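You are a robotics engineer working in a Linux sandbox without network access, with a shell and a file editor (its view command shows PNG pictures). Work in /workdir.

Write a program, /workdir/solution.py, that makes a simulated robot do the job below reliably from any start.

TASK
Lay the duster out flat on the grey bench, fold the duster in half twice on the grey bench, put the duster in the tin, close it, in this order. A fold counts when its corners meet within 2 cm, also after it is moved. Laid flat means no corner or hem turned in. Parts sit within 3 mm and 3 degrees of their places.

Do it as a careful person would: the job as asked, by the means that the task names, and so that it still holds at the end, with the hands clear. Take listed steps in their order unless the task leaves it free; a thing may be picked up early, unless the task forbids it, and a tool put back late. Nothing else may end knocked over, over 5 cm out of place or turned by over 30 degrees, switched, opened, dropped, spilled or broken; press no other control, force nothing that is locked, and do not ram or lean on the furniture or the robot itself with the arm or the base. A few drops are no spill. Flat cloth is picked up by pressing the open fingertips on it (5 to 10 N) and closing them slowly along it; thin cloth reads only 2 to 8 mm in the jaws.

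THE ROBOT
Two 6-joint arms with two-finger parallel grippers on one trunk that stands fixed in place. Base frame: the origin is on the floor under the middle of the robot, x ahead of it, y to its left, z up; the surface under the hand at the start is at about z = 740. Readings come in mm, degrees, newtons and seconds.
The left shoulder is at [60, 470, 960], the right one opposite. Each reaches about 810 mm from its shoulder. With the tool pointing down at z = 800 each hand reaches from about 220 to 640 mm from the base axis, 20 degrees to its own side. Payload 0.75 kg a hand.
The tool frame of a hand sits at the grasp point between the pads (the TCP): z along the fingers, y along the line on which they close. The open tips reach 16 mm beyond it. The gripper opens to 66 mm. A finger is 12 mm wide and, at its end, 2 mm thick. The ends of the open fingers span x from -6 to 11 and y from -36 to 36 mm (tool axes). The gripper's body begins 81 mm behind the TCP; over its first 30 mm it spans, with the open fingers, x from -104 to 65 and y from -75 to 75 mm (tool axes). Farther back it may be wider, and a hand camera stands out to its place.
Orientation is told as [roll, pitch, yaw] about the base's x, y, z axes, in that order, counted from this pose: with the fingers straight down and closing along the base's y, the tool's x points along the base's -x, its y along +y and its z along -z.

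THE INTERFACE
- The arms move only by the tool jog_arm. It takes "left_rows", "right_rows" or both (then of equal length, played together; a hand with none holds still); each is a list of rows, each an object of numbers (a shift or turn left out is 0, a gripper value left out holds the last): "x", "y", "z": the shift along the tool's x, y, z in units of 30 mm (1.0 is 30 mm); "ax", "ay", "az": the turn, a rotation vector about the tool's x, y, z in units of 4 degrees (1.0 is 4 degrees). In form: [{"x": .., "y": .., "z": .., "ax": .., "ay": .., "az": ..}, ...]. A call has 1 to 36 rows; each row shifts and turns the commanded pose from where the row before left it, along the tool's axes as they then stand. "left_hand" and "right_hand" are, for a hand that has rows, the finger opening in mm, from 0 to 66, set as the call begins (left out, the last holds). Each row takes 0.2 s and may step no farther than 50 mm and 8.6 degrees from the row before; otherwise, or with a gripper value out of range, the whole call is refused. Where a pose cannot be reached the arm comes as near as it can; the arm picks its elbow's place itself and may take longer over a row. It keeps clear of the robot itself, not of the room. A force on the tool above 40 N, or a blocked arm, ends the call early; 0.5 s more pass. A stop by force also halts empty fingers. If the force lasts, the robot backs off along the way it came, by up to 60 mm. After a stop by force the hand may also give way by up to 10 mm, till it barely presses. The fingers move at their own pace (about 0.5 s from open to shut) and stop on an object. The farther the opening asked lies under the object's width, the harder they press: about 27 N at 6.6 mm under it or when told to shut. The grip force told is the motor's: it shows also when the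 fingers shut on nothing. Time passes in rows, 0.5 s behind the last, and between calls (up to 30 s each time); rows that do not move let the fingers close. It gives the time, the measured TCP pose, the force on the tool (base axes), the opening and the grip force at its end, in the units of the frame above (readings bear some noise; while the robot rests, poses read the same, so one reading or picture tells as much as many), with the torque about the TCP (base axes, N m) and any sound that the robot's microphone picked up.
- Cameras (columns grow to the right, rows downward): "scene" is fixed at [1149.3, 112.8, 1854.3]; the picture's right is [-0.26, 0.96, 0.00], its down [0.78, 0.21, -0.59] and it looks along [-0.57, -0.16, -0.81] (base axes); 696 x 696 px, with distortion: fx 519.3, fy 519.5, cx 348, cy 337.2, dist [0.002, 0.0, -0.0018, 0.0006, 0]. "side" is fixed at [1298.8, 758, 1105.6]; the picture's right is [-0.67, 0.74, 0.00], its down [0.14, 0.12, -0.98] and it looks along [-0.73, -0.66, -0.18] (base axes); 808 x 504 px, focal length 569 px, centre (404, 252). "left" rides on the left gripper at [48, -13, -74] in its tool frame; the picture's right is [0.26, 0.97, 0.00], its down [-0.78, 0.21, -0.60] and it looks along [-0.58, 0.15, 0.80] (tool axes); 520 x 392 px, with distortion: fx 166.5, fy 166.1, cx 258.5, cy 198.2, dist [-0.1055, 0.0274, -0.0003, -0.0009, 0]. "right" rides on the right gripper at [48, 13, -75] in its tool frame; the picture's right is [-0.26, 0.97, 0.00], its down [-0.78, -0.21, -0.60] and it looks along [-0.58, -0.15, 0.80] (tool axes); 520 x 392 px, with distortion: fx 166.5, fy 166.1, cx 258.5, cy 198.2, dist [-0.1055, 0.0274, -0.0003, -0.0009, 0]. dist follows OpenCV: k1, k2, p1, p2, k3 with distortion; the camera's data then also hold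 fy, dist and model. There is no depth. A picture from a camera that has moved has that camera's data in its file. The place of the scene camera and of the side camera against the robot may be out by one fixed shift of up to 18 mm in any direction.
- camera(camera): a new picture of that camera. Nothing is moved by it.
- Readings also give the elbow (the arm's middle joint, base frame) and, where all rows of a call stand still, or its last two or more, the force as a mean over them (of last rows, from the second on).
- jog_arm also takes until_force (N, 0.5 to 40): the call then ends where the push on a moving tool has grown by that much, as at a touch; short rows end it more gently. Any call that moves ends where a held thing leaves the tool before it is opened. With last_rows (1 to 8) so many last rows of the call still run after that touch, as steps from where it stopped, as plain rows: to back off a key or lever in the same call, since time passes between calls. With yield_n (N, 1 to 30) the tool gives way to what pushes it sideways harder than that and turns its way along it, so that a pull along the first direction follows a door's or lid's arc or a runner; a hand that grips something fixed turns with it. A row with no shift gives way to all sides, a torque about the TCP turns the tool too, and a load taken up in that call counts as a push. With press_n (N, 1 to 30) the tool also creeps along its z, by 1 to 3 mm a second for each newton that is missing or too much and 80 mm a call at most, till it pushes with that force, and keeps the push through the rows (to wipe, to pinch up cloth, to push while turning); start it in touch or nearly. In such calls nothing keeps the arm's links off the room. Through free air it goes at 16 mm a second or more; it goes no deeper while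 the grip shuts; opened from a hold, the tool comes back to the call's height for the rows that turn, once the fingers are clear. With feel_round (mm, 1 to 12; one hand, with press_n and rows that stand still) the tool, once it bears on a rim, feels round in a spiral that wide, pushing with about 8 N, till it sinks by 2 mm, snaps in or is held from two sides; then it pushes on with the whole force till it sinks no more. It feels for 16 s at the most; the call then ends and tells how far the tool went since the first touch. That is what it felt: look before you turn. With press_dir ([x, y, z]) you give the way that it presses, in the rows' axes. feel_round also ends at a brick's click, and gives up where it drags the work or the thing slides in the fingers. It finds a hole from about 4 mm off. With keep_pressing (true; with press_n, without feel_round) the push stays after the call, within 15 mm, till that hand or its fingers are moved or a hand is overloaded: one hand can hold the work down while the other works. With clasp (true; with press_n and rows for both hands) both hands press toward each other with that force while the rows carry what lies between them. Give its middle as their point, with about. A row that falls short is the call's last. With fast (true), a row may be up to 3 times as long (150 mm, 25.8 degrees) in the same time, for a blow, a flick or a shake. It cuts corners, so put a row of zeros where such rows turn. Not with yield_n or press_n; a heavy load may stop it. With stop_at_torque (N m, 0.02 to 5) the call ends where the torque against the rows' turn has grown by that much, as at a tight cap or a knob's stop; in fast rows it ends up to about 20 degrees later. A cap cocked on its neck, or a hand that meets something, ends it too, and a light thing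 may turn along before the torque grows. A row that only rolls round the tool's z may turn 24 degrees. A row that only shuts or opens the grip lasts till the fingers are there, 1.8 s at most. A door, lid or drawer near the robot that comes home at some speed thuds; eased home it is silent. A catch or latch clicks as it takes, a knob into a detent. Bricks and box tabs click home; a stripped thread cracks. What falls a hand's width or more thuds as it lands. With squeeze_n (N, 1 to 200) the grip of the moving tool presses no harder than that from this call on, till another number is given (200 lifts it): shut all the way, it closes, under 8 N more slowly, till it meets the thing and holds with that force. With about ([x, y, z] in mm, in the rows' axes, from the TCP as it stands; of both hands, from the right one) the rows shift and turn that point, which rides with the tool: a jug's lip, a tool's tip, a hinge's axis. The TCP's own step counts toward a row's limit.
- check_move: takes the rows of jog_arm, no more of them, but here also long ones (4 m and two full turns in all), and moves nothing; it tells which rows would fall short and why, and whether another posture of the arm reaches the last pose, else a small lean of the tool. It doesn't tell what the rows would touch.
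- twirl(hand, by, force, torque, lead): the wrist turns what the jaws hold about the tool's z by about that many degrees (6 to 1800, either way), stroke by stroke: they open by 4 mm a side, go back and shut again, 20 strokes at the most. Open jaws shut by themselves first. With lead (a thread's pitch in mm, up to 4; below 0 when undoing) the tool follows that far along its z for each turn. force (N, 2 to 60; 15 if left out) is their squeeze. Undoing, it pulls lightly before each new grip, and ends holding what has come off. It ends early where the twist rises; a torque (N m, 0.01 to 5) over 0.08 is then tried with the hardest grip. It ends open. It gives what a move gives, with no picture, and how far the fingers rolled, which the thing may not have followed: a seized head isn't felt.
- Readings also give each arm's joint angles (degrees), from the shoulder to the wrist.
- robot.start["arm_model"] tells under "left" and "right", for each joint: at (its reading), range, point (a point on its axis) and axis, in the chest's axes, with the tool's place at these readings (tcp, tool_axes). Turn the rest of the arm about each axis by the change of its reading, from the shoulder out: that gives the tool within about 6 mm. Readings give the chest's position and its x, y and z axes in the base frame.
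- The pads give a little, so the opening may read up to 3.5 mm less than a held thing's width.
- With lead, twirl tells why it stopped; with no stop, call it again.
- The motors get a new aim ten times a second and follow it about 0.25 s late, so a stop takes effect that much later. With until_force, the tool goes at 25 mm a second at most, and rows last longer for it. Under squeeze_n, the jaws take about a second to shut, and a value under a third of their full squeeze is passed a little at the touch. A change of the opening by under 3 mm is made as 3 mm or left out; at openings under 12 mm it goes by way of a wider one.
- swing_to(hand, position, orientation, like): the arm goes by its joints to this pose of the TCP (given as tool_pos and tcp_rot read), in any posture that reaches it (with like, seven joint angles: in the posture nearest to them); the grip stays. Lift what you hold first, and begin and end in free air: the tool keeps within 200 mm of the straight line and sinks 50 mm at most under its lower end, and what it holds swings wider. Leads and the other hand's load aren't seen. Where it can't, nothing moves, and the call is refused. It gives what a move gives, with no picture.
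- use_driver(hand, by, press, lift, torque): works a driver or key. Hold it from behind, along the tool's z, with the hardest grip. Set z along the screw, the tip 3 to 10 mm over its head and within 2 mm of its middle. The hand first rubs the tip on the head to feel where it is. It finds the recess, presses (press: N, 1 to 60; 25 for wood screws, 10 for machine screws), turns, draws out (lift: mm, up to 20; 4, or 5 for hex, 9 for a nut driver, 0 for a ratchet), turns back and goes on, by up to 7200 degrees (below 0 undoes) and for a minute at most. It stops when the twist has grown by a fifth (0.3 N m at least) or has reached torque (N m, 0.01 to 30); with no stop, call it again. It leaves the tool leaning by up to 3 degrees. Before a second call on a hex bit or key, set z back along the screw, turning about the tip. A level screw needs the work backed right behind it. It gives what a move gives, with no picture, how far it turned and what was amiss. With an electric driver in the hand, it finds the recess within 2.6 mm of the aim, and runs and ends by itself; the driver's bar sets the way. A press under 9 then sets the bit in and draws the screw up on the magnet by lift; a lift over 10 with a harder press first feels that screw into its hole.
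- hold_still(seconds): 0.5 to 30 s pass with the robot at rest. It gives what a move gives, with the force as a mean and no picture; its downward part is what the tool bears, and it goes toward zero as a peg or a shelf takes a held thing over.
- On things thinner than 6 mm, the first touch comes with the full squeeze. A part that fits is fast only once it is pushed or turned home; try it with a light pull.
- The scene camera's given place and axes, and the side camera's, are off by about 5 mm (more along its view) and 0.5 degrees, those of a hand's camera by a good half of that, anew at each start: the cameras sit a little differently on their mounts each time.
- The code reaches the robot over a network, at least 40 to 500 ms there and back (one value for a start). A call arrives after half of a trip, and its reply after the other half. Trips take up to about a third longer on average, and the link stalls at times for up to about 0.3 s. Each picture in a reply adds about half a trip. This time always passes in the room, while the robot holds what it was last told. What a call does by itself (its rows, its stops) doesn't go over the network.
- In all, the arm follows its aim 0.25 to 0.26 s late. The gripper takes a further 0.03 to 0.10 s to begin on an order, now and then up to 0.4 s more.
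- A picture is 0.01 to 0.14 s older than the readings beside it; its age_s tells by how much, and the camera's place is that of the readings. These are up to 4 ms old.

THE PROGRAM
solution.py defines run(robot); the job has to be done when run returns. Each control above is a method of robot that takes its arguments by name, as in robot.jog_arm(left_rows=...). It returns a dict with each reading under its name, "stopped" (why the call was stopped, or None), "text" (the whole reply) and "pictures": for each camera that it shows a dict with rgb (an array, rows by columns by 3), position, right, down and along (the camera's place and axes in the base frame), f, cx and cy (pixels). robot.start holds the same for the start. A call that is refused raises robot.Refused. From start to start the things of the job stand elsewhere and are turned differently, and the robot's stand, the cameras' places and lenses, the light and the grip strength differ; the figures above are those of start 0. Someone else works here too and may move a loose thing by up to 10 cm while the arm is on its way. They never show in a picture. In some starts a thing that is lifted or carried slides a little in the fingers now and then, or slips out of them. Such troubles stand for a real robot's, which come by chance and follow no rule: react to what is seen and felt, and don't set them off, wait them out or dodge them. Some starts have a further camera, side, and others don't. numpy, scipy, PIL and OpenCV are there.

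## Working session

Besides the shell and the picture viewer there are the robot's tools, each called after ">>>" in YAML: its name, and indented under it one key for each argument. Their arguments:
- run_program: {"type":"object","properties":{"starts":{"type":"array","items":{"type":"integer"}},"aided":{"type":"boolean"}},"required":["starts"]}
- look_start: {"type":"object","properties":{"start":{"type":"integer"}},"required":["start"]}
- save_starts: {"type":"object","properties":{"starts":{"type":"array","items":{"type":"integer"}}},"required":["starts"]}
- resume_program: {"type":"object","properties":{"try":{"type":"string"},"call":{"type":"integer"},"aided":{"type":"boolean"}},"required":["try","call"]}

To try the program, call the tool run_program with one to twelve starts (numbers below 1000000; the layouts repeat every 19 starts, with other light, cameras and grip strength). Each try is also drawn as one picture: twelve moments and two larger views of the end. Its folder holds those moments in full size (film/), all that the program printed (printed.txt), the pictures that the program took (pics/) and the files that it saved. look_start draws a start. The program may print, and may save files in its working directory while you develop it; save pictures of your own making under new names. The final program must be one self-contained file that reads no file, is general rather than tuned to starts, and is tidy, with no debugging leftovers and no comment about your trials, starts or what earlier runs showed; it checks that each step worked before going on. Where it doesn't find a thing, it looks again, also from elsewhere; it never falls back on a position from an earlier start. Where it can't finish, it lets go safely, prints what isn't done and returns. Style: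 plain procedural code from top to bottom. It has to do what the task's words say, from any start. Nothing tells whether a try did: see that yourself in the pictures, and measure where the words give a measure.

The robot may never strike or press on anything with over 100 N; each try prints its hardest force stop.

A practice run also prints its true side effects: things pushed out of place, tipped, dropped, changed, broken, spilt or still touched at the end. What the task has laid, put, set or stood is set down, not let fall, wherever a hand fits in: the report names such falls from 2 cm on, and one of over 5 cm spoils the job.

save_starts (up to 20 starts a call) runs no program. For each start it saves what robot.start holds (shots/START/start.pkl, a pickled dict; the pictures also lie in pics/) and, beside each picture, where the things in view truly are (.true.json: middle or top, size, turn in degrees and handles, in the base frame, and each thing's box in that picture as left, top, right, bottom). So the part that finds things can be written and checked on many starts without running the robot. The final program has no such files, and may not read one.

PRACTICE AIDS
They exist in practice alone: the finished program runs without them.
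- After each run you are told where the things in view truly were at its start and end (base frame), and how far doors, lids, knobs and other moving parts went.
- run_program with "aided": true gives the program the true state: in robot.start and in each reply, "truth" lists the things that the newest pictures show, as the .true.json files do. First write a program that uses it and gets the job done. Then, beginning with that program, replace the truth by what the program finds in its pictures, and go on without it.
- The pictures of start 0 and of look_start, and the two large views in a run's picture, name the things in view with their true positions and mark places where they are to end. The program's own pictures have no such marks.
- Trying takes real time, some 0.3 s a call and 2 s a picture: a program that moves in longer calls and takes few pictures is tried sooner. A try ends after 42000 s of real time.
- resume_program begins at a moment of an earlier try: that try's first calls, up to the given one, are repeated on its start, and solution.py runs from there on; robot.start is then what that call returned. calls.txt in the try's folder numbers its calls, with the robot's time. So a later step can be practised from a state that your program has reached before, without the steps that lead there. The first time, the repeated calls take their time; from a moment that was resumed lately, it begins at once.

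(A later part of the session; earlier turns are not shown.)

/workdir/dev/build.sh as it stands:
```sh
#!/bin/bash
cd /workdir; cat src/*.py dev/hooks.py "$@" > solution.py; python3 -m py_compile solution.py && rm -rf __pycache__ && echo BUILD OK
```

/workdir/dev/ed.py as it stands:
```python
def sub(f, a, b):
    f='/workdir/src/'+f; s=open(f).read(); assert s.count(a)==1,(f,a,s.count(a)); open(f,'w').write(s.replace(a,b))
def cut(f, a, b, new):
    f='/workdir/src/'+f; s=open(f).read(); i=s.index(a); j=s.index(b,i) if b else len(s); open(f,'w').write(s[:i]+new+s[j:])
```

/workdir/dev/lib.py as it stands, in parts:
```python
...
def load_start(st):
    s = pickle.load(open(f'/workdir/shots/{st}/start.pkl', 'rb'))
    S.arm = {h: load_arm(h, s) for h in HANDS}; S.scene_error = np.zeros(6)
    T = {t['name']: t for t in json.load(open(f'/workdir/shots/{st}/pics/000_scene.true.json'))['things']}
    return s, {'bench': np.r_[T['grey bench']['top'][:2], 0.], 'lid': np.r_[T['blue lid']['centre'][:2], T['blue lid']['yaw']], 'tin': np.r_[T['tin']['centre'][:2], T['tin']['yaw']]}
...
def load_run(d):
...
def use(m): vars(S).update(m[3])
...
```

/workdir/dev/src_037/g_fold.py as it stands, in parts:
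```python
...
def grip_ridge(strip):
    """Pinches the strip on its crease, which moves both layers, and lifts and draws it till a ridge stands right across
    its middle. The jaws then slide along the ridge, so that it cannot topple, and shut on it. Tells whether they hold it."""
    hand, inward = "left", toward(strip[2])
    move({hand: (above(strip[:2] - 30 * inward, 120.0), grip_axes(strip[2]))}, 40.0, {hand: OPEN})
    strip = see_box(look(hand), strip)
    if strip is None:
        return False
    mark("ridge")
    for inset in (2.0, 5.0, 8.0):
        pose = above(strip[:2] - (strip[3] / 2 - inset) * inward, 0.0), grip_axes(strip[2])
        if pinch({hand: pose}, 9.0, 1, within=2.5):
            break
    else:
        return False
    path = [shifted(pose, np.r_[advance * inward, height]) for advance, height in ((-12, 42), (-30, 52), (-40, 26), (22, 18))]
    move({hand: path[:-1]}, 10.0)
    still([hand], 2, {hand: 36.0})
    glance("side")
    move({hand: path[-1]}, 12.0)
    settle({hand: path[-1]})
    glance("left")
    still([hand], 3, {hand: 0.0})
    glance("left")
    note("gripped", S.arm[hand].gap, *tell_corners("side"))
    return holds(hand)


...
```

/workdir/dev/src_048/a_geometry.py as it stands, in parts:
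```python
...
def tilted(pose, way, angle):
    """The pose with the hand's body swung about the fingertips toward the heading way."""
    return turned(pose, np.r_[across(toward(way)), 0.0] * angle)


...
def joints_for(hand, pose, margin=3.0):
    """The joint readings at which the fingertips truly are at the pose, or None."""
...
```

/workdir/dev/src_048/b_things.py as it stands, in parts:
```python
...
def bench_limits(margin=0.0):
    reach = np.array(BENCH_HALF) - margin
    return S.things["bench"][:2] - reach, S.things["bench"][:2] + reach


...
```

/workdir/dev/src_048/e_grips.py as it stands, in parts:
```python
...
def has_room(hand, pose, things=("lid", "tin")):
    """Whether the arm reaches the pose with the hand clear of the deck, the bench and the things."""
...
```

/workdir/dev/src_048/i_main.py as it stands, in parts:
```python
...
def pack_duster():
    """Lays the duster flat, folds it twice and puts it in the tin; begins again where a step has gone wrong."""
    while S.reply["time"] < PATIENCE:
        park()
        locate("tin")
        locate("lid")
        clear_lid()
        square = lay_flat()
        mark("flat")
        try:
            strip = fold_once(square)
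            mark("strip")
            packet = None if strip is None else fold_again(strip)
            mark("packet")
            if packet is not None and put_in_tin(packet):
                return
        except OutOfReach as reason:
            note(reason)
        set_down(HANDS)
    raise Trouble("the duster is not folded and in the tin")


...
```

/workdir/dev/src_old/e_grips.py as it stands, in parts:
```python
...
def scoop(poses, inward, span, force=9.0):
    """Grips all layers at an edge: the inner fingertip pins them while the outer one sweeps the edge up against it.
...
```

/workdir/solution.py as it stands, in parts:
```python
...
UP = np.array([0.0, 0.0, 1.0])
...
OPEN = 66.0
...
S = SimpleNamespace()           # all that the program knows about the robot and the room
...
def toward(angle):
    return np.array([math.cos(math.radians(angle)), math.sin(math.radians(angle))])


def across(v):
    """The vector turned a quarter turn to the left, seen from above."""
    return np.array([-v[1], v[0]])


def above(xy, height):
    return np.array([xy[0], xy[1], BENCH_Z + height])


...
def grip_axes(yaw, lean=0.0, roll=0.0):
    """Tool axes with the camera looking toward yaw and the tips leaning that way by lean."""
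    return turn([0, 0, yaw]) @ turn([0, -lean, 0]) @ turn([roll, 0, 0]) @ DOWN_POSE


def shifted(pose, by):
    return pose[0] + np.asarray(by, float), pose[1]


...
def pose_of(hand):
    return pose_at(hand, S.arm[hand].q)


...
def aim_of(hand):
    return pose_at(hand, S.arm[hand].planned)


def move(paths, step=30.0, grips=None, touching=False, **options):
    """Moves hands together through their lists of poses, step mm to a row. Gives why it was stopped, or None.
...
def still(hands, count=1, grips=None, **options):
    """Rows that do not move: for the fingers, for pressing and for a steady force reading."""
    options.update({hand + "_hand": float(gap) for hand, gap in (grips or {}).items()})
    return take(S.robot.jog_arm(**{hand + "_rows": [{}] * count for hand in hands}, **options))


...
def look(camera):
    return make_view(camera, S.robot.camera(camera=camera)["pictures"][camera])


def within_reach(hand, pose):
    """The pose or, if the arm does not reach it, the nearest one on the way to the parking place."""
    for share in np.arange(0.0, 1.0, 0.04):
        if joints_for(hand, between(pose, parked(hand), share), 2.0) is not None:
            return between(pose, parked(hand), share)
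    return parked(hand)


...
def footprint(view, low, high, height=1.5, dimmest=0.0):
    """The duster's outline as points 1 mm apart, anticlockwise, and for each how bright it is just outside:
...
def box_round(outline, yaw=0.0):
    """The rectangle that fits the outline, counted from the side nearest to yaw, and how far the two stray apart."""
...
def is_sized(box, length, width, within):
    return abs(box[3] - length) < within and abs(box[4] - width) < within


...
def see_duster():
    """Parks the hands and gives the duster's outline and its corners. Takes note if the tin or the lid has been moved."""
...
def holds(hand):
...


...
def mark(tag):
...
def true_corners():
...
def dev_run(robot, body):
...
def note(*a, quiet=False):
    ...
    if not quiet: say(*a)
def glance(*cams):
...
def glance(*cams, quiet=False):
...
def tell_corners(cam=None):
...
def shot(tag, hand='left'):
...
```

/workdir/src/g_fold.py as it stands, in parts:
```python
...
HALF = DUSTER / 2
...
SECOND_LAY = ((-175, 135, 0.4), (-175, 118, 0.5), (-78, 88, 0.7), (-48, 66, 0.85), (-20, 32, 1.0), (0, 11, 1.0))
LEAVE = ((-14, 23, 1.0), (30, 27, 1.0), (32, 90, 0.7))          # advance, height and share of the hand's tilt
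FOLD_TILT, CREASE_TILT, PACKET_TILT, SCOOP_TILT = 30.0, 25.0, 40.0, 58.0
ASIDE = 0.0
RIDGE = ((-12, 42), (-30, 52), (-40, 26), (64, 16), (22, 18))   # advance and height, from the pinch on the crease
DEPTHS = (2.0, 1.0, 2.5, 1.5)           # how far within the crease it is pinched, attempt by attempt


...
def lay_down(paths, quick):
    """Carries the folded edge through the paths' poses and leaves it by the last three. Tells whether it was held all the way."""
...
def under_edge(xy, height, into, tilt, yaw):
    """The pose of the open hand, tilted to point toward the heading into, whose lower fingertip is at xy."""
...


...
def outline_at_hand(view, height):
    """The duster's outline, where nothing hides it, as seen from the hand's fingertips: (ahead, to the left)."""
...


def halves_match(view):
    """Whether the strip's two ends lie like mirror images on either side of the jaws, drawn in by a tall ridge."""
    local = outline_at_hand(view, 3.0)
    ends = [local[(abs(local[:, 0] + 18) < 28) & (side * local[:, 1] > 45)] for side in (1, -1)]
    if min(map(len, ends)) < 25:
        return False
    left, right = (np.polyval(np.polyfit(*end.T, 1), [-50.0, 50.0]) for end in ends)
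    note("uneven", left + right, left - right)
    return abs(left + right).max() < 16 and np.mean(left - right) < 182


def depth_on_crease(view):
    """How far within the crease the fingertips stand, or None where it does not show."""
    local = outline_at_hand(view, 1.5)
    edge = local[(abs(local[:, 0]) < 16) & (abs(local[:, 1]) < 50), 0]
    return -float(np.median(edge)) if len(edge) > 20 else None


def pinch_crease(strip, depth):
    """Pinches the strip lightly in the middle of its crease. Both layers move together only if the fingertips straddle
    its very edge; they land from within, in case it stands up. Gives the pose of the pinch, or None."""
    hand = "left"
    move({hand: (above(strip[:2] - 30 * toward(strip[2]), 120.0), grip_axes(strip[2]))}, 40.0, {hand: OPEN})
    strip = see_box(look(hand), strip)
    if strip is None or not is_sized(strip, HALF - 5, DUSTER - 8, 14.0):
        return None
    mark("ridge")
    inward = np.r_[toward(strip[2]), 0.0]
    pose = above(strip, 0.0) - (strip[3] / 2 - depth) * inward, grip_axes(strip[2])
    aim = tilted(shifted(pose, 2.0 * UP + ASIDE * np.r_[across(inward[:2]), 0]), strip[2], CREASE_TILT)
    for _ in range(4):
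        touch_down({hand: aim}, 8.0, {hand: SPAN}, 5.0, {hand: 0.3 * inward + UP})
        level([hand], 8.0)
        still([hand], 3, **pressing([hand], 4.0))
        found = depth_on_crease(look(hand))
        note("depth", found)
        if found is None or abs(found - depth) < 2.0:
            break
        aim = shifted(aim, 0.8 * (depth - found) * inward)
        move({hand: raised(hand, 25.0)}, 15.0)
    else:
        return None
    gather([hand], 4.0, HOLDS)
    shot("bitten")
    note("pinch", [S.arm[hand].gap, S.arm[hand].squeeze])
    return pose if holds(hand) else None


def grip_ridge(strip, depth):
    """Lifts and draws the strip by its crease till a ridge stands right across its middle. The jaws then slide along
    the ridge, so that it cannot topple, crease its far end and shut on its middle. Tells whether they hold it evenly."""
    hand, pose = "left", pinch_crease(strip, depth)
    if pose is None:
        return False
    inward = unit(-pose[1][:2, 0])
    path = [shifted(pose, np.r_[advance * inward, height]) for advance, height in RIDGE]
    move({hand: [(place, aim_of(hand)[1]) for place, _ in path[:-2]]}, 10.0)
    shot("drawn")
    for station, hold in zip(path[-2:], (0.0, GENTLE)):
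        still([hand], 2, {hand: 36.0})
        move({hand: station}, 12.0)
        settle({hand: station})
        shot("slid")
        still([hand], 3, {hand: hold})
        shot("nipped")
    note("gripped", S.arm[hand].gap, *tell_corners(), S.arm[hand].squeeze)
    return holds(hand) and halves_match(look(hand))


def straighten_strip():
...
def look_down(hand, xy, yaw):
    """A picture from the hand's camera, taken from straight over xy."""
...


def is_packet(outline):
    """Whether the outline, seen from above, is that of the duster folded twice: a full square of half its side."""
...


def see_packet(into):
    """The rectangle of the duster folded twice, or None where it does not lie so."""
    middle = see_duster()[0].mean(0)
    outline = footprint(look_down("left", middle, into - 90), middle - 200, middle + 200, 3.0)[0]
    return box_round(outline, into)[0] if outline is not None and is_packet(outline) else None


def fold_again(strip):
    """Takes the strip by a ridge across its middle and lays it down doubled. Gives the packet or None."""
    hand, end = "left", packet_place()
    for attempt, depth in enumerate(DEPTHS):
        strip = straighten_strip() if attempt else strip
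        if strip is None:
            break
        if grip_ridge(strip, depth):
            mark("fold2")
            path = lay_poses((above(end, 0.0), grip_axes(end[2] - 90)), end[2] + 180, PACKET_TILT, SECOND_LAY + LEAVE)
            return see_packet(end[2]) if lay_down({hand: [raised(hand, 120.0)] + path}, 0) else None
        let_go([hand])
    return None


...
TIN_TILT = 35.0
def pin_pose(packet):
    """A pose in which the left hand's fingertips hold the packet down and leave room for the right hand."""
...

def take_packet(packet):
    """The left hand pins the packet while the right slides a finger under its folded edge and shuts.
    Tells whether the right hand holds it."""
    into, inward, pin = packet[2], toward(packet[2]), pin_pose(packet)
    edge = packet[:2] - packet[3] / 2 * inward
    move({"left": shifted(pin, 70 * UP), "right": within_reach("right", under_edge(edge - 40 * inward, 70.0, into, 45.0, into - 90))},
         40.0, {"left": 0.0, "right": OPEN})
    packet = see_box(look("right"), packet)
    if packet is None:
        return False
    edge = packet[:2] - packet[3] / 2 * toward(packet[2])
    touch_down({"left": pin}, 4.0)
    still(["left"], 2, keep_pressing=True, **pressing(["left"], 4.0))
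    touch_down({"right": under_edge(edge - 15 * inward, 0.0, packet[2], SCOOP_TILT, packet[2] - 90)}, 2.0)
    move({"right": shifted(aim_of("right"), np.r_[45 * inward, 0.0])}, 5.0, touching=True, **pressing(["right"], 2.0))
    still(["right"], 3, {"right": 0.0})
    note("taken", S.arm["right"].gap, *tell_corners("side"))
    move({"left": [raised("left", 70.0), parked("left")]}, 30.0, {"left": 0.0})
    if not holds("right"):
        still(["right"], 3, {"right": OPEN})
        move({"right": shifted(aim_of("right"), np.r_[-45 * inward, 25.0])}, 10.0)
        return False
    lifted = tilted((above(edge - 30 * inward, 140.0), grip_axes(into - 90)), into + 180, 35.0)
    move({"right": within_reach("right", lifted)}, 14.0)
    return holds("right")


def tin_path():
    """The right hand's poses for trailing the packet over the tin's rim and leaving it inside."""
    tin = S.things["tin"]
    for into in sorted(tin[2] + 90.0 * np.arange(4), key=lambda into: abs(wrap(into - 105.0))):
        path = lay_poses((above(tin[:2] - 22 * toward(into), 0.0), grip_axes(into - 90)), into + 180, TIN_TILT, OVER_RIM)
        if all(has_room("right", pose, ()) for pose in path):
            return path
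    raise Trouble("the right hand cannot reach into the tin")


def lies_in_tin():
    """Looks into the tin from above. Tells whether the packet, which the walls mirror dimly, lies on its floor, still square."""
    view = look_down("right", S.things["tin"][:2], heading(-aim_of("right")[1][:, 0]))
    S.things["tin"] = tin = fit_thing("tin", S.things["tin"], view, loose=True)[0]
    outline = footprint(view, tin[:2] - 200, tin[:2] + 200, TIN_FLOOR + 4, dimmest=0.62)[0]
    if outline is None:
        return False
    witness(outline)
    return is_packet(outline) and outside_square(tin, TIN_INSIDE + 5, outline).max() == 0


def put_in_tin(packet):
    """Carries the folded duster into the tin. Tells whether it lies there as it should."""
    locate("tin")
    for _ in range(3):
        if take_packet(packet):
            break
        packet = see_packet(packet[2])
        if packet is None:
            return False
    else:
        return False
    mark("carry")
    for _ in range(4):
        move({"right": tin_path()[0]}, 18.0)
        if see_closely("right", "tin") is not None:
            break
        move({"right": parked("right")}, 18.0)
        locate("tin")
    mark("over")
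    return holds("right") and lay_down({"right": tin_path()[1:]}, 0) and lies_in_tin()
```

```bash
cd /workdir; cp -r src dev/src_053; python3 - <<'E'
exec(open('/workdir/dev/ed.py').read())
f='g_fold.py'
sub(f,'''ASIDE = 0.0
RIDGE = ((-12, 42), (-30, 52), (-40, 26), (64, 16), (22, 18))   # advance and height, from the pinch on the crease
DEPTHS = (2.0, 1.0, 2.5, 1.5)           # how far within the crease it is pinched, attempt by attempt
''','''RIDGE = ((-12, 46), (-30, 58), (-40, 28), (64, 16), (22, 18))   # advance and height, from the pinch on the crease
DEPTHS = (-1.0, 0.5, -2.0, 0.0)         # how far within the crease it is pinched, attempt by attempt
AFRESH = ((-25, 65, 1.0), (-70, 105, 1.0), (-110, 105, 1.0), (-110, 86, 1.0), (-60, 62, 1.0), (-25, 36, 1.0), (0, 16, 1.0),
          (0, 22, 1.0), (45, 23, 1.0), (50, 90, 0.8))
''')
cut(f,'def halves_match(view):','def depth_on_crease','''def ridge_stands(view):
    """Whether the strip's two ends, seen from its hem, are drawn in alike on either side of the jaws."""
    local = outline_at_hand(view, 3.0)
    ends = [[local[(abs(local[:, 0] - ahead) < 12) & (side * local[:, 1] > 45), 1] for ahead in (-50.0, -20.0, 0.0)] for side in (1, -1)]
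    if min(len(points) for end in ends for points in end) < 6:
        return False
    left, right = np.array([[np.median(points) for points in end] for end in ends])
    note("uneven", left + right, left - right)
    return abs(left + right).max() < 25 and (left - right).max() < 195


''')
sub(f,"shifted(pose, 2.0 * UP + ASIDE * np.r_[across(inward[:2]), 0])","shifted(pose, 2.0 * UP)")
sub(f,"abs(found - depth) < 2.0","abs(found - depth) < 2.5")
sub(f,'''        shot("slid")
        still([hand], 3, {hand: hold})
        shot("nipped")
    note("gripped", S.arm[hand].gap, *tell_corners(), S.arm[hand].squeeze)
    return holds(hand) and halves_match(look(hand))
''','''        shot("slid")
        if station is path[-2] and not ridge_stands(look(hand)):
            return False
        still([hand], 3, {hand: hold})
        shot("nipped")
    return holds(hand)
''')
sub(f,"Tells whether they hold it evenly.","Tells whether they hold it.")
cut(f,'def see_packet(into):','def fold_again','''def see_packet(into):
    """The rectangle of the folded duster, or None where it is far from a packet, and whether it lies as it should."""
    middle = see_duster()[0].mean(0)
    outline = footprint(look_down("left", middle, into - 90), middle - 200, middle + 200, 3.0)[0]
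    packet = None if outline is None else box_round(outline, into)[0]
    return (packet, is_packet(outline)) if packet is not None and is_sized(packet, HALF, HALF, 26.0) else (None, False)


''')
sub(f,"return see_packet(end[2]) if lay_down","return see_packet(end[2])[0] if lay_down")
cut(f,'def take_packet(packet):','    into, inward, pin','''def scoop(packet):
    """The left hand pins the packet while the right slides a finger under its folded edge and shuts.
    Tells whether the right hand holds it."""
''')
cut(f,'''    if not holds("right"):
        still(["right"], 3, {"right": OPEN})''','def tin_path','''    if not holds("right"):
        still(["right"], 3, {"right": OPEN})
        move({"right": shifted(aim_of("right"), np.r_[-45 * inward, 25.0])}, 10.0)
    return holds("right")


def take_packet(packet):
    """Scoops the packet up, looking again where that fails. Gives the upright pose at the grip, or None."""
    for _ in range(3):
        if scoop(packet):
            return above(aim_of("right")[0], 0.0), grip_axes(packet[2] - 90)
        packet = see_packet(packet[2])[0]
        if packet is None:
            break
    return None


def lay_afresh(packet):
    """Lets the packet hang by its fold and trails it down again, which frees a corner that is tucked in out of sight.
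    Gives the packet once it lies as it should, or None."""
    for _ in range(2):
        grip = take_packet(packet)
        mark("afresh")
        if grip is None or not lay_down({"right": lay_poses(grip, packet[2] + 180, SCOOP_TILT, AFRESH)}, 0):
            break
        packet, square = see_packet(packet[2])
        if packet is None or square:
            return packet
    return None


''')
cut(f,'''    for _ in range(3):
        if take_packet(packet):''','    mark("carry")','''    grip = take_packet(packet)
    if grip is None:
        return False
    move({"right": within_reach("right", lay_poses(grip, packet[2] + 180, TIN_TILT, [(70, 140, 1.0)])[0])}, 14.0)
''')
f='i_main.py'
sub(f,'''            mark("packet")
''','''            mark("packet")
            packet = None if packet is None else lay_afresh(packet)
''')
E
cat > dev/x2.py <<'E'
VERBOSE = False
LIMIT = 470
_trail_down = trail_down
def trail_down(paths, quick):
    if quick or len(paths) > 1: return _trail_down(paths, quick)
    hand, path = next(iter(paths.items()))
    for k, pose in enumerate(path):
        move({hand: pose}, 16.0 if k < len(path) - 1 else 9.0)
        if k >= len(path) - 6:
            glance('side' if 'side' in S.robot.start['pictures'] else 'scene')
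            note('trail', hand, k, pose_of(hand)[0] - [0, 0, 740], true_corners() - pose_of(hand)[0] * [1, 1, 0] - [0, 0, 740], quiet=True)
_packet_place = packet_place
def run(robot):
    global RIDGE, SECOND_LAY, lay_poses
    if int(round(robot.start['left_tool_pos'][0] * 10)) % 2:
        RIDGE = RIDGE[:-1] + ((42, 18),); print('OFF CENTRE')
        _lay = lay_poses
        def lay_poses(pose, way, tilt, steps):
            if tilt == PACKET_TILT and steps == SECOND_LAY + LEAVE: pose = shifted(pose, np.r_[20 * toward(way + 90), 0])
            return _lay(pose, way, tilt, steps)
    dev_run(robot, job)
E
grep -n "def is_sized" -A4 src/*.py; grep -n "def see_duster" -A14 src/*.py;  cat dev/smoke.py | head -60; dev/build.sh dev/x2.py; python3 dev/names.py solution.py x
```

```text
src/d_cloth.py:140:def is_sized(box, length, width, within):
src/d_cloth.py-141-    return abs(box[3] - length) < within and abs(box[4] - width) < within
src/d_cloth.py-142-
src/d_cloth.py-143-
src/d_cloth.py-144-def see_box(view, box, least=0.6):
src/d_cloth.py:157:def see_duster():
src/d_cloth.py-158-    """Parks the hands and gives the duster's outline and its corners. Takes note if the tin or the lid has been moved."""
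src/d_cloth.py-159-    park()
src/d_cloth.py-160-    for view in survey():
src/d_cloth.py-161-        if view.name == "scene":
src/d_cloth.py-162-            notice("tin", view)
src/d_cloth.py-163-            notice("lid", view)
src/d_cloth.py-164-        outline, light = footprint(view, *bench_limits(-30.0))
src/d_cloth.py-165-        if outline is not None:
src/d_cloth.py-166-            park()
src/d_cloth.py-167-            witness(outline)
src/d_cloth.py-168-            return outline, find_corners(outline, light, view.place)
src/d_cloth.py-169-    raise Trouble("the duster is not to be seen")
# runs the whole program against a robot that follows its rows exactly and shows the pictures of an earlier try
exec(open('/workdir/dev/lib.py').read()); exec(open('/workdir/dev/hooks.py').read().replace('job = run','job=run'))
run_,n,what=sys.argv[1],int(sys.argv[2]),sys.argv[3]
log=load_run(run_); m=[e for e in log if e[0]=='mark' and e[1]<=n][-1]; use(m)
calls=[e for e in log if e[0]=='call' and e[1]>n]
class Fake:
    n=0; truth=m[4]; Refused=KeyError; start={}
    def __init__(s):
        s.pics={}; s.gap={h:66. for h in HANDS}; s.pose={h:forward(S.arm[h],S.arm[h].q)[:2] for h in HANDS}
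        for e in calls:
            if e[2]=='camera': s.pics.setdefault(e[3]['camera'],[]).append(e)
    def camera(s,camera):
        L=s.pics[camera]; e=L.pop(0) if len(L)>1 else L[0]; return {'pictures':{camera:pic(e)[1]}}
    def jog_arm(s,**k):
        s.n+=1; r={'stopped':None,'time':float(s.n)}
        for h in HANDS:
            p,a=s.pose[h]
            assert len(k.get(h+'_rows',[0]))in range(1,37)
            for row in k.get(h+'_rows',[]):
                d=np.array([row.get(c,0) for c in 'xyz'])*30; t=np.array([row.get(c,0) for c in('ax','ay','az')])*4
                f=3 if k.get('fast') else 1; assert norm(d)<=50*f and norm(t)<=8.6*f
                p,a=p+a@d,a@turn(t)
            s.pose[h]=p,a; s.gap[h]=max(k.get(h+'_hand',s.gap[h]),float(sys.argv[4]) if len(sys.argv)>4 else 2.4)
            r.update({h+'_tool_pos':p,h+'_tcp_rot':Rotation.from_matrix(a@DOWN_POSE.T).as_euler('xyz',degrees=True),h+'_finger_gap':s.gap[h],h+'_grip_force':9.0,h+'_wrist_force':[0,0,0],h+'_moment':[0.2,0.1,0],h+'_joint angles':[0]*7})
        if s.n>int(sys.argv[5]) if len(sys.argv)>5 else s.n>80: raise SystemExit('enough calls')
        return r
S.robot=Fake(); S.reply={'time':0.0}; t=time.time(); print(eval(what),S.robot.n,'calls',round(time.time()-t,1),'s')
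BUILD OK
unused ['_packet_place', 'layout', 'rect_of', 'restore']
```

```bash
cd /workdir; python3 - <<'E'
exec(open('/workdir/dev/lib.py').read())
log=load_run('051_start54')
print([(e[1],e[2]) for e in log if e[0]=='mark'])
E
python3 dev/smoke.py 051_start54 182 "(globals().update(see_box=lambda v,b:b, see_packet=lambda i:(np.array([310,195,100.,122,122]),True)), lay_afresh(np.array([310,195,100.,122,122])))" 2.8 2>&1 | tail; python3 dev/smoke.py 051_start54 182 "(globals().update(see_box=lambda v,b:b, see_closely=lambda *a:1, locate=lambda n:1, lies_in_tin=lambda:True), put_in_tin(np.array([310,195,100.,122,122])))" 2.8 2>&1 | tail -4;  python3 dev/smoke.py 051_start54 129 "(globals().update(see_box=lambda v,b:b, depth_on_crease=lambda v:0.,ridge_stands=lambda v:True, see_packet=lambda i:(np.array([310,195,100.,122,122]),True)), fold_again(np.array([402,40,0.,120,243])))" 2.8 2>&1 | tail -4
```

```text
[(21, 'cal'), (38, 'see'), (77, 'see'), (89, 'see'), (101, 'see'), (101, 'flat'), (104, 'fold1'), (118, 'pinched'), (129, 'see'), (129, 'strip'), (131, 'ridge'), (169, 'fold2'), (179, 'see'), (181, 'packet'), (198, 'carry'), (200, 'over'), (209, 'see'), (211, 'lid'), (226, 'lid'), (248, 'end')]
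    ~~~~~~~~~~^^^^^^^^^^^^^^^^^^^^^^^^^^^^^^^^^^^^^^^^^^^^^^^^^^^^^^^^^^
  File "/workdir/src/e_grips.py", line 186, in trail_down
    move({hand: path[:-1 - quick] + [path[-2 - quick]] * min(quick, 3) for hand, path in paths.items()}, 16.0)
    ~~~~^^^^^^^^^^^^^^^^^^^^^^^^^^^^^^^^^^^^^^^^^^^^^^^^^^^^^^^^^^^^^^^^^^^^^^^^^^^^^^^^^^^^^^^^^^^^^^^^^^^^^^
  File "/workdir/src/c_motion.py", line 76, in move
    tracks[hand] += joint_leg(hand, tracks[hand][-1], leg[1], count)
                    ~~~~~~~~~^^^^^^^^^^^^^^^^^^^^^^^^^^^^^^^^^^^^^^^
  File "/workdir/src/c_motion.py", line 40, in joint_leg
    raise OutOfReach(f"the {hand} hand cannot reach {np.round(goal[0])}")
OutOfReach: the right hand cannot reach [299. 248. 845.]
[14 14s] taken 2.8 [3 3 6 6 7 7]
(None, True) 21 calls 0.6 s
[32 32s] shot nipped [394.1  43.6   2.6] gap 2.8 grip 9.0 F 0.0 [  3   5 241 244 246 249] top 5.0
[37 37s] shot slid [361.6  38.6  12.7] gap 36.0 grip 9.0 F 0.0 [  3   5 241 244 246 249] top 5.0
[38 38s] shot nipped [361.6  38.6  12.7] gap 2.8 grip 9.0 F 0.0 [  3   5 241 244 246 249] top 5.0
(None, array([310., 195., 100., 122., 122.])) 43 calls 0.9 s
```

```bash
cd /workdir; python3 - <<'E'
exec(open('/workdir/dev/lib.py').read())
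log=load_run('051_start54'); use([e for e in log if e[0]=='mark'][0])
for into in (100,90,80,70):
  for tilt in (35,45,58,68):
    out=[]
    for x in (280,300,330):
      for h in (20,105):
        ys=[y for y in range(100,330,5) if joints_for('right',tilted((above((x,y),h),grip_axes(into-90)),into+180,tilt),3.0) is not None]
        out.append(max(ys) if ys else None)
    print(into,tilt,out)
print(S.arm['right'].low if hasattr(S.arm['right'],'low') else vars(S.arm['right']).keys())
# how far right may the packet lie for the scoop, by layout
import glob
for st in range(19):
    try: s,T=load_start(st)
    except Exception as e: print(st,'no'); continue
    S.things=T; T['lid']=np.array([450,425,0.]); nearest=max(300.0, bench_limits()[0][0] + 72)
    ok=[y for y in range(-40,140,10) if all(has_room('right',under_edge(np.array([nearest,y])+d*toward(100),0.0,100,SCOOP_TILT,10)) for d in (-65,20))]
    pin=[]
    for y in range(-40,140,10):
        try: pin_pose(np.r_[np.array([nearest,y])+50*toward(100),100,122,122]); pin.append(y)
        except OutOfReach: pass
    print(st,T['tin'].round(),round(nearest),'scoop from',min(ok) if ok else None,'pin from',min(pin))
E
```

```text
100 35 [180, 195, 170, 185, 155, 170]
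100 45 [200, 220, 190, 210, 170, 195]
100 58 [205, 240, 195, 230, 175, 215]
100 68 [195, 245, 185, 235, 165, 220]
90 35 [195, 205, 185, 200, 170, 185]
90 45 [215, 235, 205, 225, 190, 210]
90 58 [225, 260, 215, 250, 200, 235]
90 68 [215, 265, 205, 255, 190, 240]
80 35 [200, 215, 195, 205, 180, 195]
80 45 [220, 245, 215, 235, 200, 225]
80 58 [205, 270, 225, 260, 215, 250]
80 68 [None, 250, None, 270, None, 255]
70 35 [200, 215, 195, 210, 185, 200]
70 45 [225, 245, 215, 240, 205, 230]
70 58 [None, 270, None, 265, None, 255]
70 68 [None, None, None, None, None, None]
dict_keys(['at', 'limits', 'points', 'axes', 'tcp', 'tool', 'offset', 'mount_error', 'mount', 'q', 'gap', 'squeeze', 'force', 'moment', 'planned', 'lead'])
0 [ 499. -421.   51.] 300 scoop from -40 pin from -40
1 [ 355. -218.  -82.] 300 scoop from 70 pin from -40
2 [ 409. -307.  125.] 300 scoop from -40 pin from -40
3 [ 430. -221.    4.] 300 scoop from 70 pin from -40
4 [ 465. -358. -152.] 300 scoop from -40 pin from -40
5 [ 511. -316.   20.] 310 scoop from -40 pin from -40
6 [ 470. -388.  -26.] 300 scoop from -40 pin from -40
7 [ 400. -286.   97.] 300 scoop from 0 pin from -40
8 [ 366. -282.  105.] 300 scoop from 10 pin from -40
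9 [ 374. -369.  -90.] 300 scoop from -40 pin from -40
10 [ 398. -328. -101.] 300 scoop from -20 pin from -40
11 [ 408. -233.  -91.] 300 scoop from 60 pin from -40
12 [ 406. -460.  -22.] 300 scoop from -40 pin from -40
13 [ 281. -322. -177.] 300 scoop from -20 pin from -40
14 [ 475. -399. -165.] 300 scoop from -40 pin from -40
15 [ 433. -280.   96.] 300 scoop from 0 pin from -40
16 [ 391. -371.  133.] 300 scoop from -40 pin from -40
17 [ 430. -285.  156.] 310 scoop from -10 pin from -40
18 [ 519. -394.   66.] 300 scoop from -40 pin from -40
```

```bash
cd /workdir; python3 - <<'E'
exec(open('/workdir/dev/ed.py').read())
f='g_fold.py'
sub(f,"((-25, 65, 1.0), (-70, 105, 1.0), (-110, 105, 1.0), (-110, 86, 1.0), (-60, 62, 1.0), (-25, 36, 1.0), (0, 16, 1.0),","((-40, 65, 1.0), (-70, 110, 1.0), (-95, 110, 1.0), (-95, 85, 1.0), (-55, 62, 1.0), (-22, 36, 1.0), (0, 16, 1.0),")
sub(f,'''def lay_afresh(packet):''','''def afresh_path(grip, into):
    """The right hand's poses for laying the packet down again, as little nearer to itself as its reach demands."""
    for nearer in (0.0, 15.0, 30.0, 45.0, 60.0):
        path = lay_poses(shifted(grip, np.r_[-nearer * toward(into), 0.0]), into + 180, SCOOP_TILT, AFRESH)
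        if all(joints_for("right", pose, 3.0) is not None for pose in path):
            break
    return [within_reach("right", pose) for pose in path]


def lay_afresh(packet):''')
sub(f,'lay_poses(grip, packet[2] + 180, SCOOP_TILT, AFRESH)}, 0)','afresh_path(grip, packet[2])}, 0)')
E
python3 dev/smoke.py 051_start54 182 "(globals().update(see_box=lambda v,b:b, see_packet=lambda i:(np.array([310,195,100.,122,122]),True)), lay_afresh(np.array([295,183,100.,122,122])), aim_of('right')[0])" 2.8 2>&1 | tail -3; dev/build.sh dev/x2.py
```

```text
[14 14s] taken 2.8 [3 3 6 6 7 7]
(None, array([310., 195., 100., 122., 122.]), array([307.8,  93.6, 834.7])) 19 calls 0.6 s
BUILD OK
```

>>> run_program:
  starts: [59,78,97,116,69,88,107,126,73,92,111,130]
  aided: true

```text
start 59: the program ran to its end; ended at 471 s after 330 calls; force stops 1, the hardest at 40 N; side effects: none; picture: runs/054_start59/film.png
truly, at the start (base frame, mm): duster middle [359.0, -28.0, 753.0], its own corners [[325.0, 112.0, 746.0], [345.0, 1.0, 741.0], [438.0, -126.0, 741.0], [462.0, -15.0, 742.0]], 43% lying open; grey bench top [480.0, 10.0, 740.0], turned -90.0 degrees; box top [409.0, -307.0, 744.0], turned 125.0 degrees; tin middle [409.0, -307.0, 762.0], turned 125.0 degrees; blue lid middle [428.0, 247.0, 757.0], turned -46.0 degrees
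truly, at the end (base frame, mm): duster middle [415.0, -310.0, 747.0], its own corners [[435.0, -228.0, 747.0], [432.0, -226.0, 746.0], [430.0, -232.0, 745.0], [425.0, -241.0, 745.0]], 29% lying open; grey bench top [480.0, 10.0, 740.0], turned -90.0 degrees; box top [411.0, -309.0, 744.0], turned 125.0 degrees; tin middle [411.0, -309.0, 762.0], turned 125.0 degrees; blue lid middle [405.0, 326.0, 757.0], turned -13.0 degrees; etch cell leaflet middle [689.0, 260.0, 508.0], turned -90.0 degrees
time limit
wall 3271

start 78: the program ran to its end; ended at 470 s after 344 calls; force stops 0; side effects: none; picture: runs/054_start78/film.png
truly, at the start (base frame, mm): duster middle [359.0, -28.0, 753.0], its own corners [[325.0, 112.0, 746.0], [345.0, 1.0, 741.0], [438.0, -127.0, 741.0], [462.0, -15.0, 742.0]], 43% lying open; grey bench top [480.0, 10.0, 740.0], turned -90.0 degrees; box top [409.0, -307.0, 744.0], turned 125.0 degrees; tin middle [409.0, -307.0, 762.0], turned 125.0 degrees; blue lid middle [428.0, 247.0, 757.0], turned -46.0 degrees
truly, at the end (base frame, mm): duster middle [307.0, 172.0, 747.0], its own corners [[354.0, 222.0, 743.0], [352.0, 225.0, 742.0], [365.0, 223.0, 741.0], [361.0, 225.0, 741.0]], 23% lying open; grey bench top [480.0, 10.0, 740.0], turned -90.0 degrees; box top [409.0, -307.0, 744.0], turned 125.0 degrees; tin middle [409.0, -307.0, 762.0], turned 125.0 degrees; blue lid middle [427.0, 432.0, 757.0], turned 1.0 degrees
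OFF CENTRE
time limit
wall 3195

start 97: the program ran to its end; ended at 471 s after 279 calls; force stops 0; side effects: none; picture: runs/054_start97/film.png
truly, at the start (base frame, mm): duster middle [359.0, -28.0, 753.0], its own corners [[325.0, 112.0, 746.0], [345.0, 1.0, 741.0], [438.0, -126.0, 741.0], [462.0, -15.0, 742.0]], 43% lying open; grey bench top [480.0, 10.0, 740.0], turned -90.0 degrees; box top [409.0, -307.0, 744.0], turned 125.0 degrees; tin middle [409.0, -307.0, 762.0], turned 125.0 degrees; blue lid middle [428.0, 247.0, 757.0], turned -46.0 degrees
truly, at the end (base frame, mm): duster middle [433.0, 9.0, 742.0], its own corners [[517.0, 131.0, 741.0], [311.0, 131.0, 741.0], [312.0, -118.0, 741.0], [560.0, -109.0, 741.0]], 93% lying open; grey bench top [480.0, 10.0, 740.0], turned -90.0 degrees; box top [409.0, -307.0, 744.0], turned 125.0 degrees; tin middle [409.0, -307.0, 762.0], turned 125.0 degrees; blue lid middle [423.0, 432.0, 757.0], turned 1.0 degrees
time limit
wall 3155

start 116: the program ran to its end; ended at 474 s after 349 calls; force stops 0; side effects: none; picture: runs/054_start116/film.png
truly, at the start (base frame, mm): duster middle [359.0, -28.0, 753.0], its own corners [[325.0, 112.0, 746.0], [345.0, 1.0, 741.0], [438.0, -127.0, 741.0], [462.0, -15.0, 742.0]], 43% lying open; grey bench top [480.0, 10.0, 740.0], turned -90.0 degrees; box top [409.0, -307.0, 744.0], turned 125.0 degrees; tin middle [409.0, -307.0, 762.0], turned 125.0 degrees; blue lid middle [428.0, 247.0, 757.0], turned -46.0 degrees
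truly, at the end (base frame, mm): duster middle [323.0, 12.0, 750.0], its own corners [[316.0, 133.0, 741.0], [316.0, 66.0, 742.0], [253.0, -127.0, 741.0], [421.0, -63.0, 753.0]], 50% lying open; grey bench top [480.0, 10.0, 740.0], turned -90.0 degrees; box top [409.0, -307.0, 744.0], turned 125.0 degrees; tin middle [409.0, -307.0, 762.0], turned 125.0 degrees; blue lid middle [429.0, 428.0, 757.0], turned 0.0 degrees
OFF CENTRE
time limit
wall 3316

start 69: the program ran to its end; ended at 414 s after 309 calls; force stops 0; side effects: none; picture: runs/054_start69/film.png
truly, at the start (base frame, mm): duster middle [359.0, -128.0, 753.0], its own corners [[325.0, 12.0, 746.0], [345.0, -99.0, 741.0], [438.0, -227.0, 741.0], [462.0, -115.0, 742.0]], 43% lying open; grey bench top [480.0, -90.0, 740.0], turned -90.0 degrees; box top [406.0, -460.0, 744.0], turned -22.0 degrees; tin middle [406.0, -460.0, 762.0], turned -22.0 degrees; blue lid middle [486.0, 170.0, 757.0], turned 112.0 degrees
truly, at the end (base frame, mm): duster middle [405.0, -461.0, 747.0], its own corners [[483.0, -435.0, 747.0], [484.0, -429.0, 747.0], [481.0, -430.0, 745.0], [471.0, -441.0, 745.0]], 28% lying open; grey bench top [480.0, -90.0, 740.0], turned -90.0 degrees; box top [406.0, -461.0, 744.0], turned -22.0 degrees; tin middle [406.0, -461.0, 762.0], turned -22.0 degrees; blue lid middle [406.0, -460.0, 796.0], turned 68.0 degrees
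wall 2917

start 88: the program ran to its end; ended at 471 s after 360 calls; force stops 0; side effects: lens cloth is still touched; picture: runs/054_start88/film.png
truly, at the start (base frame, mm): duster middle [359.0, -128.0, 753.0], its own corners [[325.0, 12.0, 746.0], [345.0, -99.0, 741.0], [438.0, -227.0, 741.0], [462.0, -115.0, 742.0]], 43% lying open; grey bench top [480.0, -90.0, 740.0], turned -90.0 degrees; box top [406.0, -460.0, 744.0], turned -22.0 degrees; tin middle [406.0, -460.0, 762.0], turned -22.0 degrees; blue lid middle [486.0, 170.0, 757.0], turned 112.0 degrees
truly, at the end (base frame, mm): duster middle [407.0, 12.0, 744.0], its own corners [[315.0, 146.0, 741.0], [454.0, 107.0, 743.0], [495.0, -104.0, 741.0], [309.0, -103.0, 741.0]], 71% lying open; grey bench top [480.0, -90.0, 740.0], turned -90.0 degrees; box top [406.0, -460.0, 744.0], turned -22.0 degrees; tin middle [406.0, -460.0, 762.0], turned -22.0 degrees; blue lid middle [447.0, 407.0, 757.0], turned 90.0 degrees; etch cell leaflet middle [689.0, 160.0, 508.0], turned -90.0 degrees
time limit
wall 3479

start 107: the program ran to its end; ended at 472 s after 371 calls; force stops 0; side effects: lens cloth is still touched; picture: runs/054_start107/film.png
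truly, at the start (base frame, mm): duster middle [359.0, -128.0, 753.0], its own corners [[325.0, 12.0, 746.0], [345.0, -99.0, 741.0], [438.0, -227.0, 741.0], [462.0, -115.0, 742.0]], 43% lying open; grey bench top [480.0, -90.0, 740.0], turned -90.0 degrees; box top [406.0, -460.0, 744.0], turned -22.0 degrees; tin middle [406.0, -460.0, 762.0], turned -22.0 degrees; blue lid middle [486.0, 170.0, 757.0], turned 112.0 degrees
truly, at the end (base frame, mm): duster middle [435.0, -25.0, 750.0], its own corners [[467.0, 109.0, 741.0], [400.0, -23.0, 741.0], [437.0, -106.0, 742.0], [483.0, -122.0, 743.0]], 35% lying open; grey bench top [480.0, -90.0, 740.0], turned -90.0 degrees; box top [406.0, -460.0, 744.0], turned -22.0 degrees; tin middle [406.0, -460.0, 762.0], turned -22.0 degrees; blue lid middle [446.0, 408.0, 757.0], turned 91.0 degrees; etch cell leaflet middle [689.0, 160.0, 508.0], turned -90.0 degrees
OFF CENTRE
time limit
wall 3559

start 126: the program ran to its end; ended at 471 s after 280 calls; force stops 0; side effects: none; picture: runs/054_start126/film.png
truly, at the start (base frame, mm): duster middle [359.0, -128.0, 753.0], its own corners [[325.0, 12.0, 746.0], [345.0, -99.0, 741.0], [438.0, -227.0, 741.0], [462.0, -115.0, 742.0]], 43% lying open; grey bench top [480.0, -90.0, 740.0], turned -90.0 degrees; box top [406.0, -460.0, 744.0], turned -22.0 degrees; tin middle [406.0, -460.0, 762.0], turned -22.0 degrees; blue lid middle [486.0, 170.0, 757.0], turned 112.0 degrees
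truly, at the end (base frame, mm): duster middle [346.0, 74.0, 748.0], its own corners [[413.0, 165.0, 742.0], [411.0, 158.0, 741.0], [379.0, -44.0, 741.0], [387.0, -30.0, 743.0]], 40% lying open; grey bench top [480.0, -90.0, 740.0], turned -90.0 degrees; box top [406.0, -460.0, 744.0], turned -22.0 degrees; tin middle [406.0, -460.0, 762.0], turned -22.0 degrees; blue lid middle [450.0, 409.0, 757.0], turned 90.0 degrees
OFF CENTRE
time limit
wall 3083

start 73: the program ran to its end; ended at 472 s after 302 calls; force stops 0; side effects: lens cloth is still touched; picture: runs/054_start73/film.png
truly, at the start (base frame, mm): duster middle [359.0, -78.0, 753.0], its own corners [[325.0, 62.0, 746.0], [345.0, -49.0, 741.0], [438.0, -176.0, 741.0], [462.0, -65.0, 741.0]], 43% lying open; grey bench top [480.0, -40.0, 740.0], turned -90.0 degrees; box top [391.0, -371.0, 744.0], turned 133.0 degrees; tin middle [391.0, -371.0, 762.0], turned 133.0 degrees; blue lid middle [296.0, 186.0, 757.0], turned -141.0 degrees
truly, at the end (base frame, mm): duster middle [368.0, 43.0, 747.0], its own corners [[425.0, 122.0, 741.0], [428.0, 119.0, 741.0], [420.0, -45.0, 741.0], [416.0, -40.0, 743.0]], 35% lying open; grey bench top [480.0, -40.0, 740.0], turned -90.0 degrees; box top [391.0, -371.0, 744.0], turned 133.0 degrees; tin middle [391.0, -371.0, 762.0], turned 133.0 degrees; blue lid middle [300.0, 429.0, 757.0], turned -90.0 degrees
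time limit
wall 3169

start 92: the program ran to its end; ended at 471 s after 294 calls; force stops 0; side effects: none; picture: runs/054_start92/film.png
truly, at the start (base frame, mm): duster middle [359.0, -78.0, 753.0], its own corners [[325.0, 62.0, 746.0], [345.0, -49.0, 741.0], [438.0, -177.0, 741.0], [462.0, -65.0, 741.0]], 43% lying open; grey bench top [480.0, -40.0, 740.0], turned -90.0 degrees; box top [391.0, -371.0, 744.0], turned 133.0 degrees; tin middle [391.0, -371.0, 762.0], turned 133.0 degrees; blue lid middle [297.0, 186.0, 757.0], turned -141.0 degrees
truly, at the end (base frame, mm): duster middle [366.0, 32.0, 744.0], its own corners [[425.0, 118.0, 742.0], [424.0, 118.0, 741.0], [422.0, -46.0, 741.0], [421.0, -47.0, 743.0]], 35% lying open; grey bench top [480.0, -40.0, 740.0], turned -90.0 degrees; box top [391.0, -371.0, 744.0], turned 133.0 degrees; tin middle [391.0, -371.0, 762.0], turned 133.0 degrees; blue lid middle [302.0, 426.0, 757.0], turned -89.0 degrees
time limit
wall 3027

start 111: the program ran to its end; ended at 472 s after 323 calls; force stops 0; side effects: lens cloth is still touched; picture: runs/054_start111/film.png
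truly, at the start (base frame, mm): duster middle [359.0, -78.0, 753.0], its own corners [[325.0, 62.0, 746.0], [345.0, -49.0, 741.0], [438.0, -177.0, 741.0], [462.0, -65.0, 741.0]], 43% lying open; grey bench top [480.0, -40.0, 740.0], turned -90.0 degrees; box top [391.0, -371.0, 744.0], turned 133.0 degrees; tin middle [391.0, -371.0, 762.0], turned 133.0 degrees; blue lid middle [297.0, 186.0, 757.0], turned -141.0 degrees
truly, at the end (base frame, mm): duster middle [288.0, 187.0, 756.0], its own corners [[359.0, 191.0, 741.0], [281.0, 250.0, 742.0], [323.0, 260.0, 741.0], [351.0, 212.0, 741.0]], 23% lying open; grey bench top [480.0, -40.0, 740.0], turned -90.0 degrees; box top [391.0, -371.0, 744.0], turned 133.0 degrees; tin middle [391.0, -371.0, 762.0], turned 133.0 degrees; blue lid middle [301.0, 424.0, 757.0], turned -90.0 degrees
time limit
wall 3255

start 130: the program ran to its end; ended at 471 s after 360 calls; force stops 0; side effects: lens cloth is still touched; picture: runs/054_start130/film.png
truly, at the start (base frame, mm): duster middle [359.0, -78.0, 753.0], its own corners [[325.0, 62.0, 746.0], [345.0, -49.0, 741.0], [438.0, -177.0, 741.0], [462.0, -65.0, 741.0]], 43% lying open; grey bench top [480.0, -40.0, 740.0], turned -90.0 degrees; box top [391.0, -371.0, 744.0], turned 133.0 degrees; tin middle [391.0, -371.0, 762.0], turned 133.0 degrees; blue lid middle [297.0, 186.0, 757.0], turned -141.0 degrees
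truly, at the end (base frame, mm): duster middle [466.0, 22.0, 745.0], its own corners [[541.0, 126.0, 740.0], [420.0, 170.0, 741.0], [331.0, -57.0, 740.0], [479.0, -90.0, 741.0]], 63% lying open; grey bench top [480.0, -40.0, 740.0], turned -90.0 degrees; box top [391.0, -371.0, 744.0], turned 133.0 degrees; tin middle [391.0, -371.0, 762.0], turned 133.0 degrees; blue lid middle [300.0, 425.0, 757.0], turned -90.0 degrees; etch cell leaflet middle [689.0, 210.0, 508.0], turned -90.0 degrees
time limit
wall 3300
```

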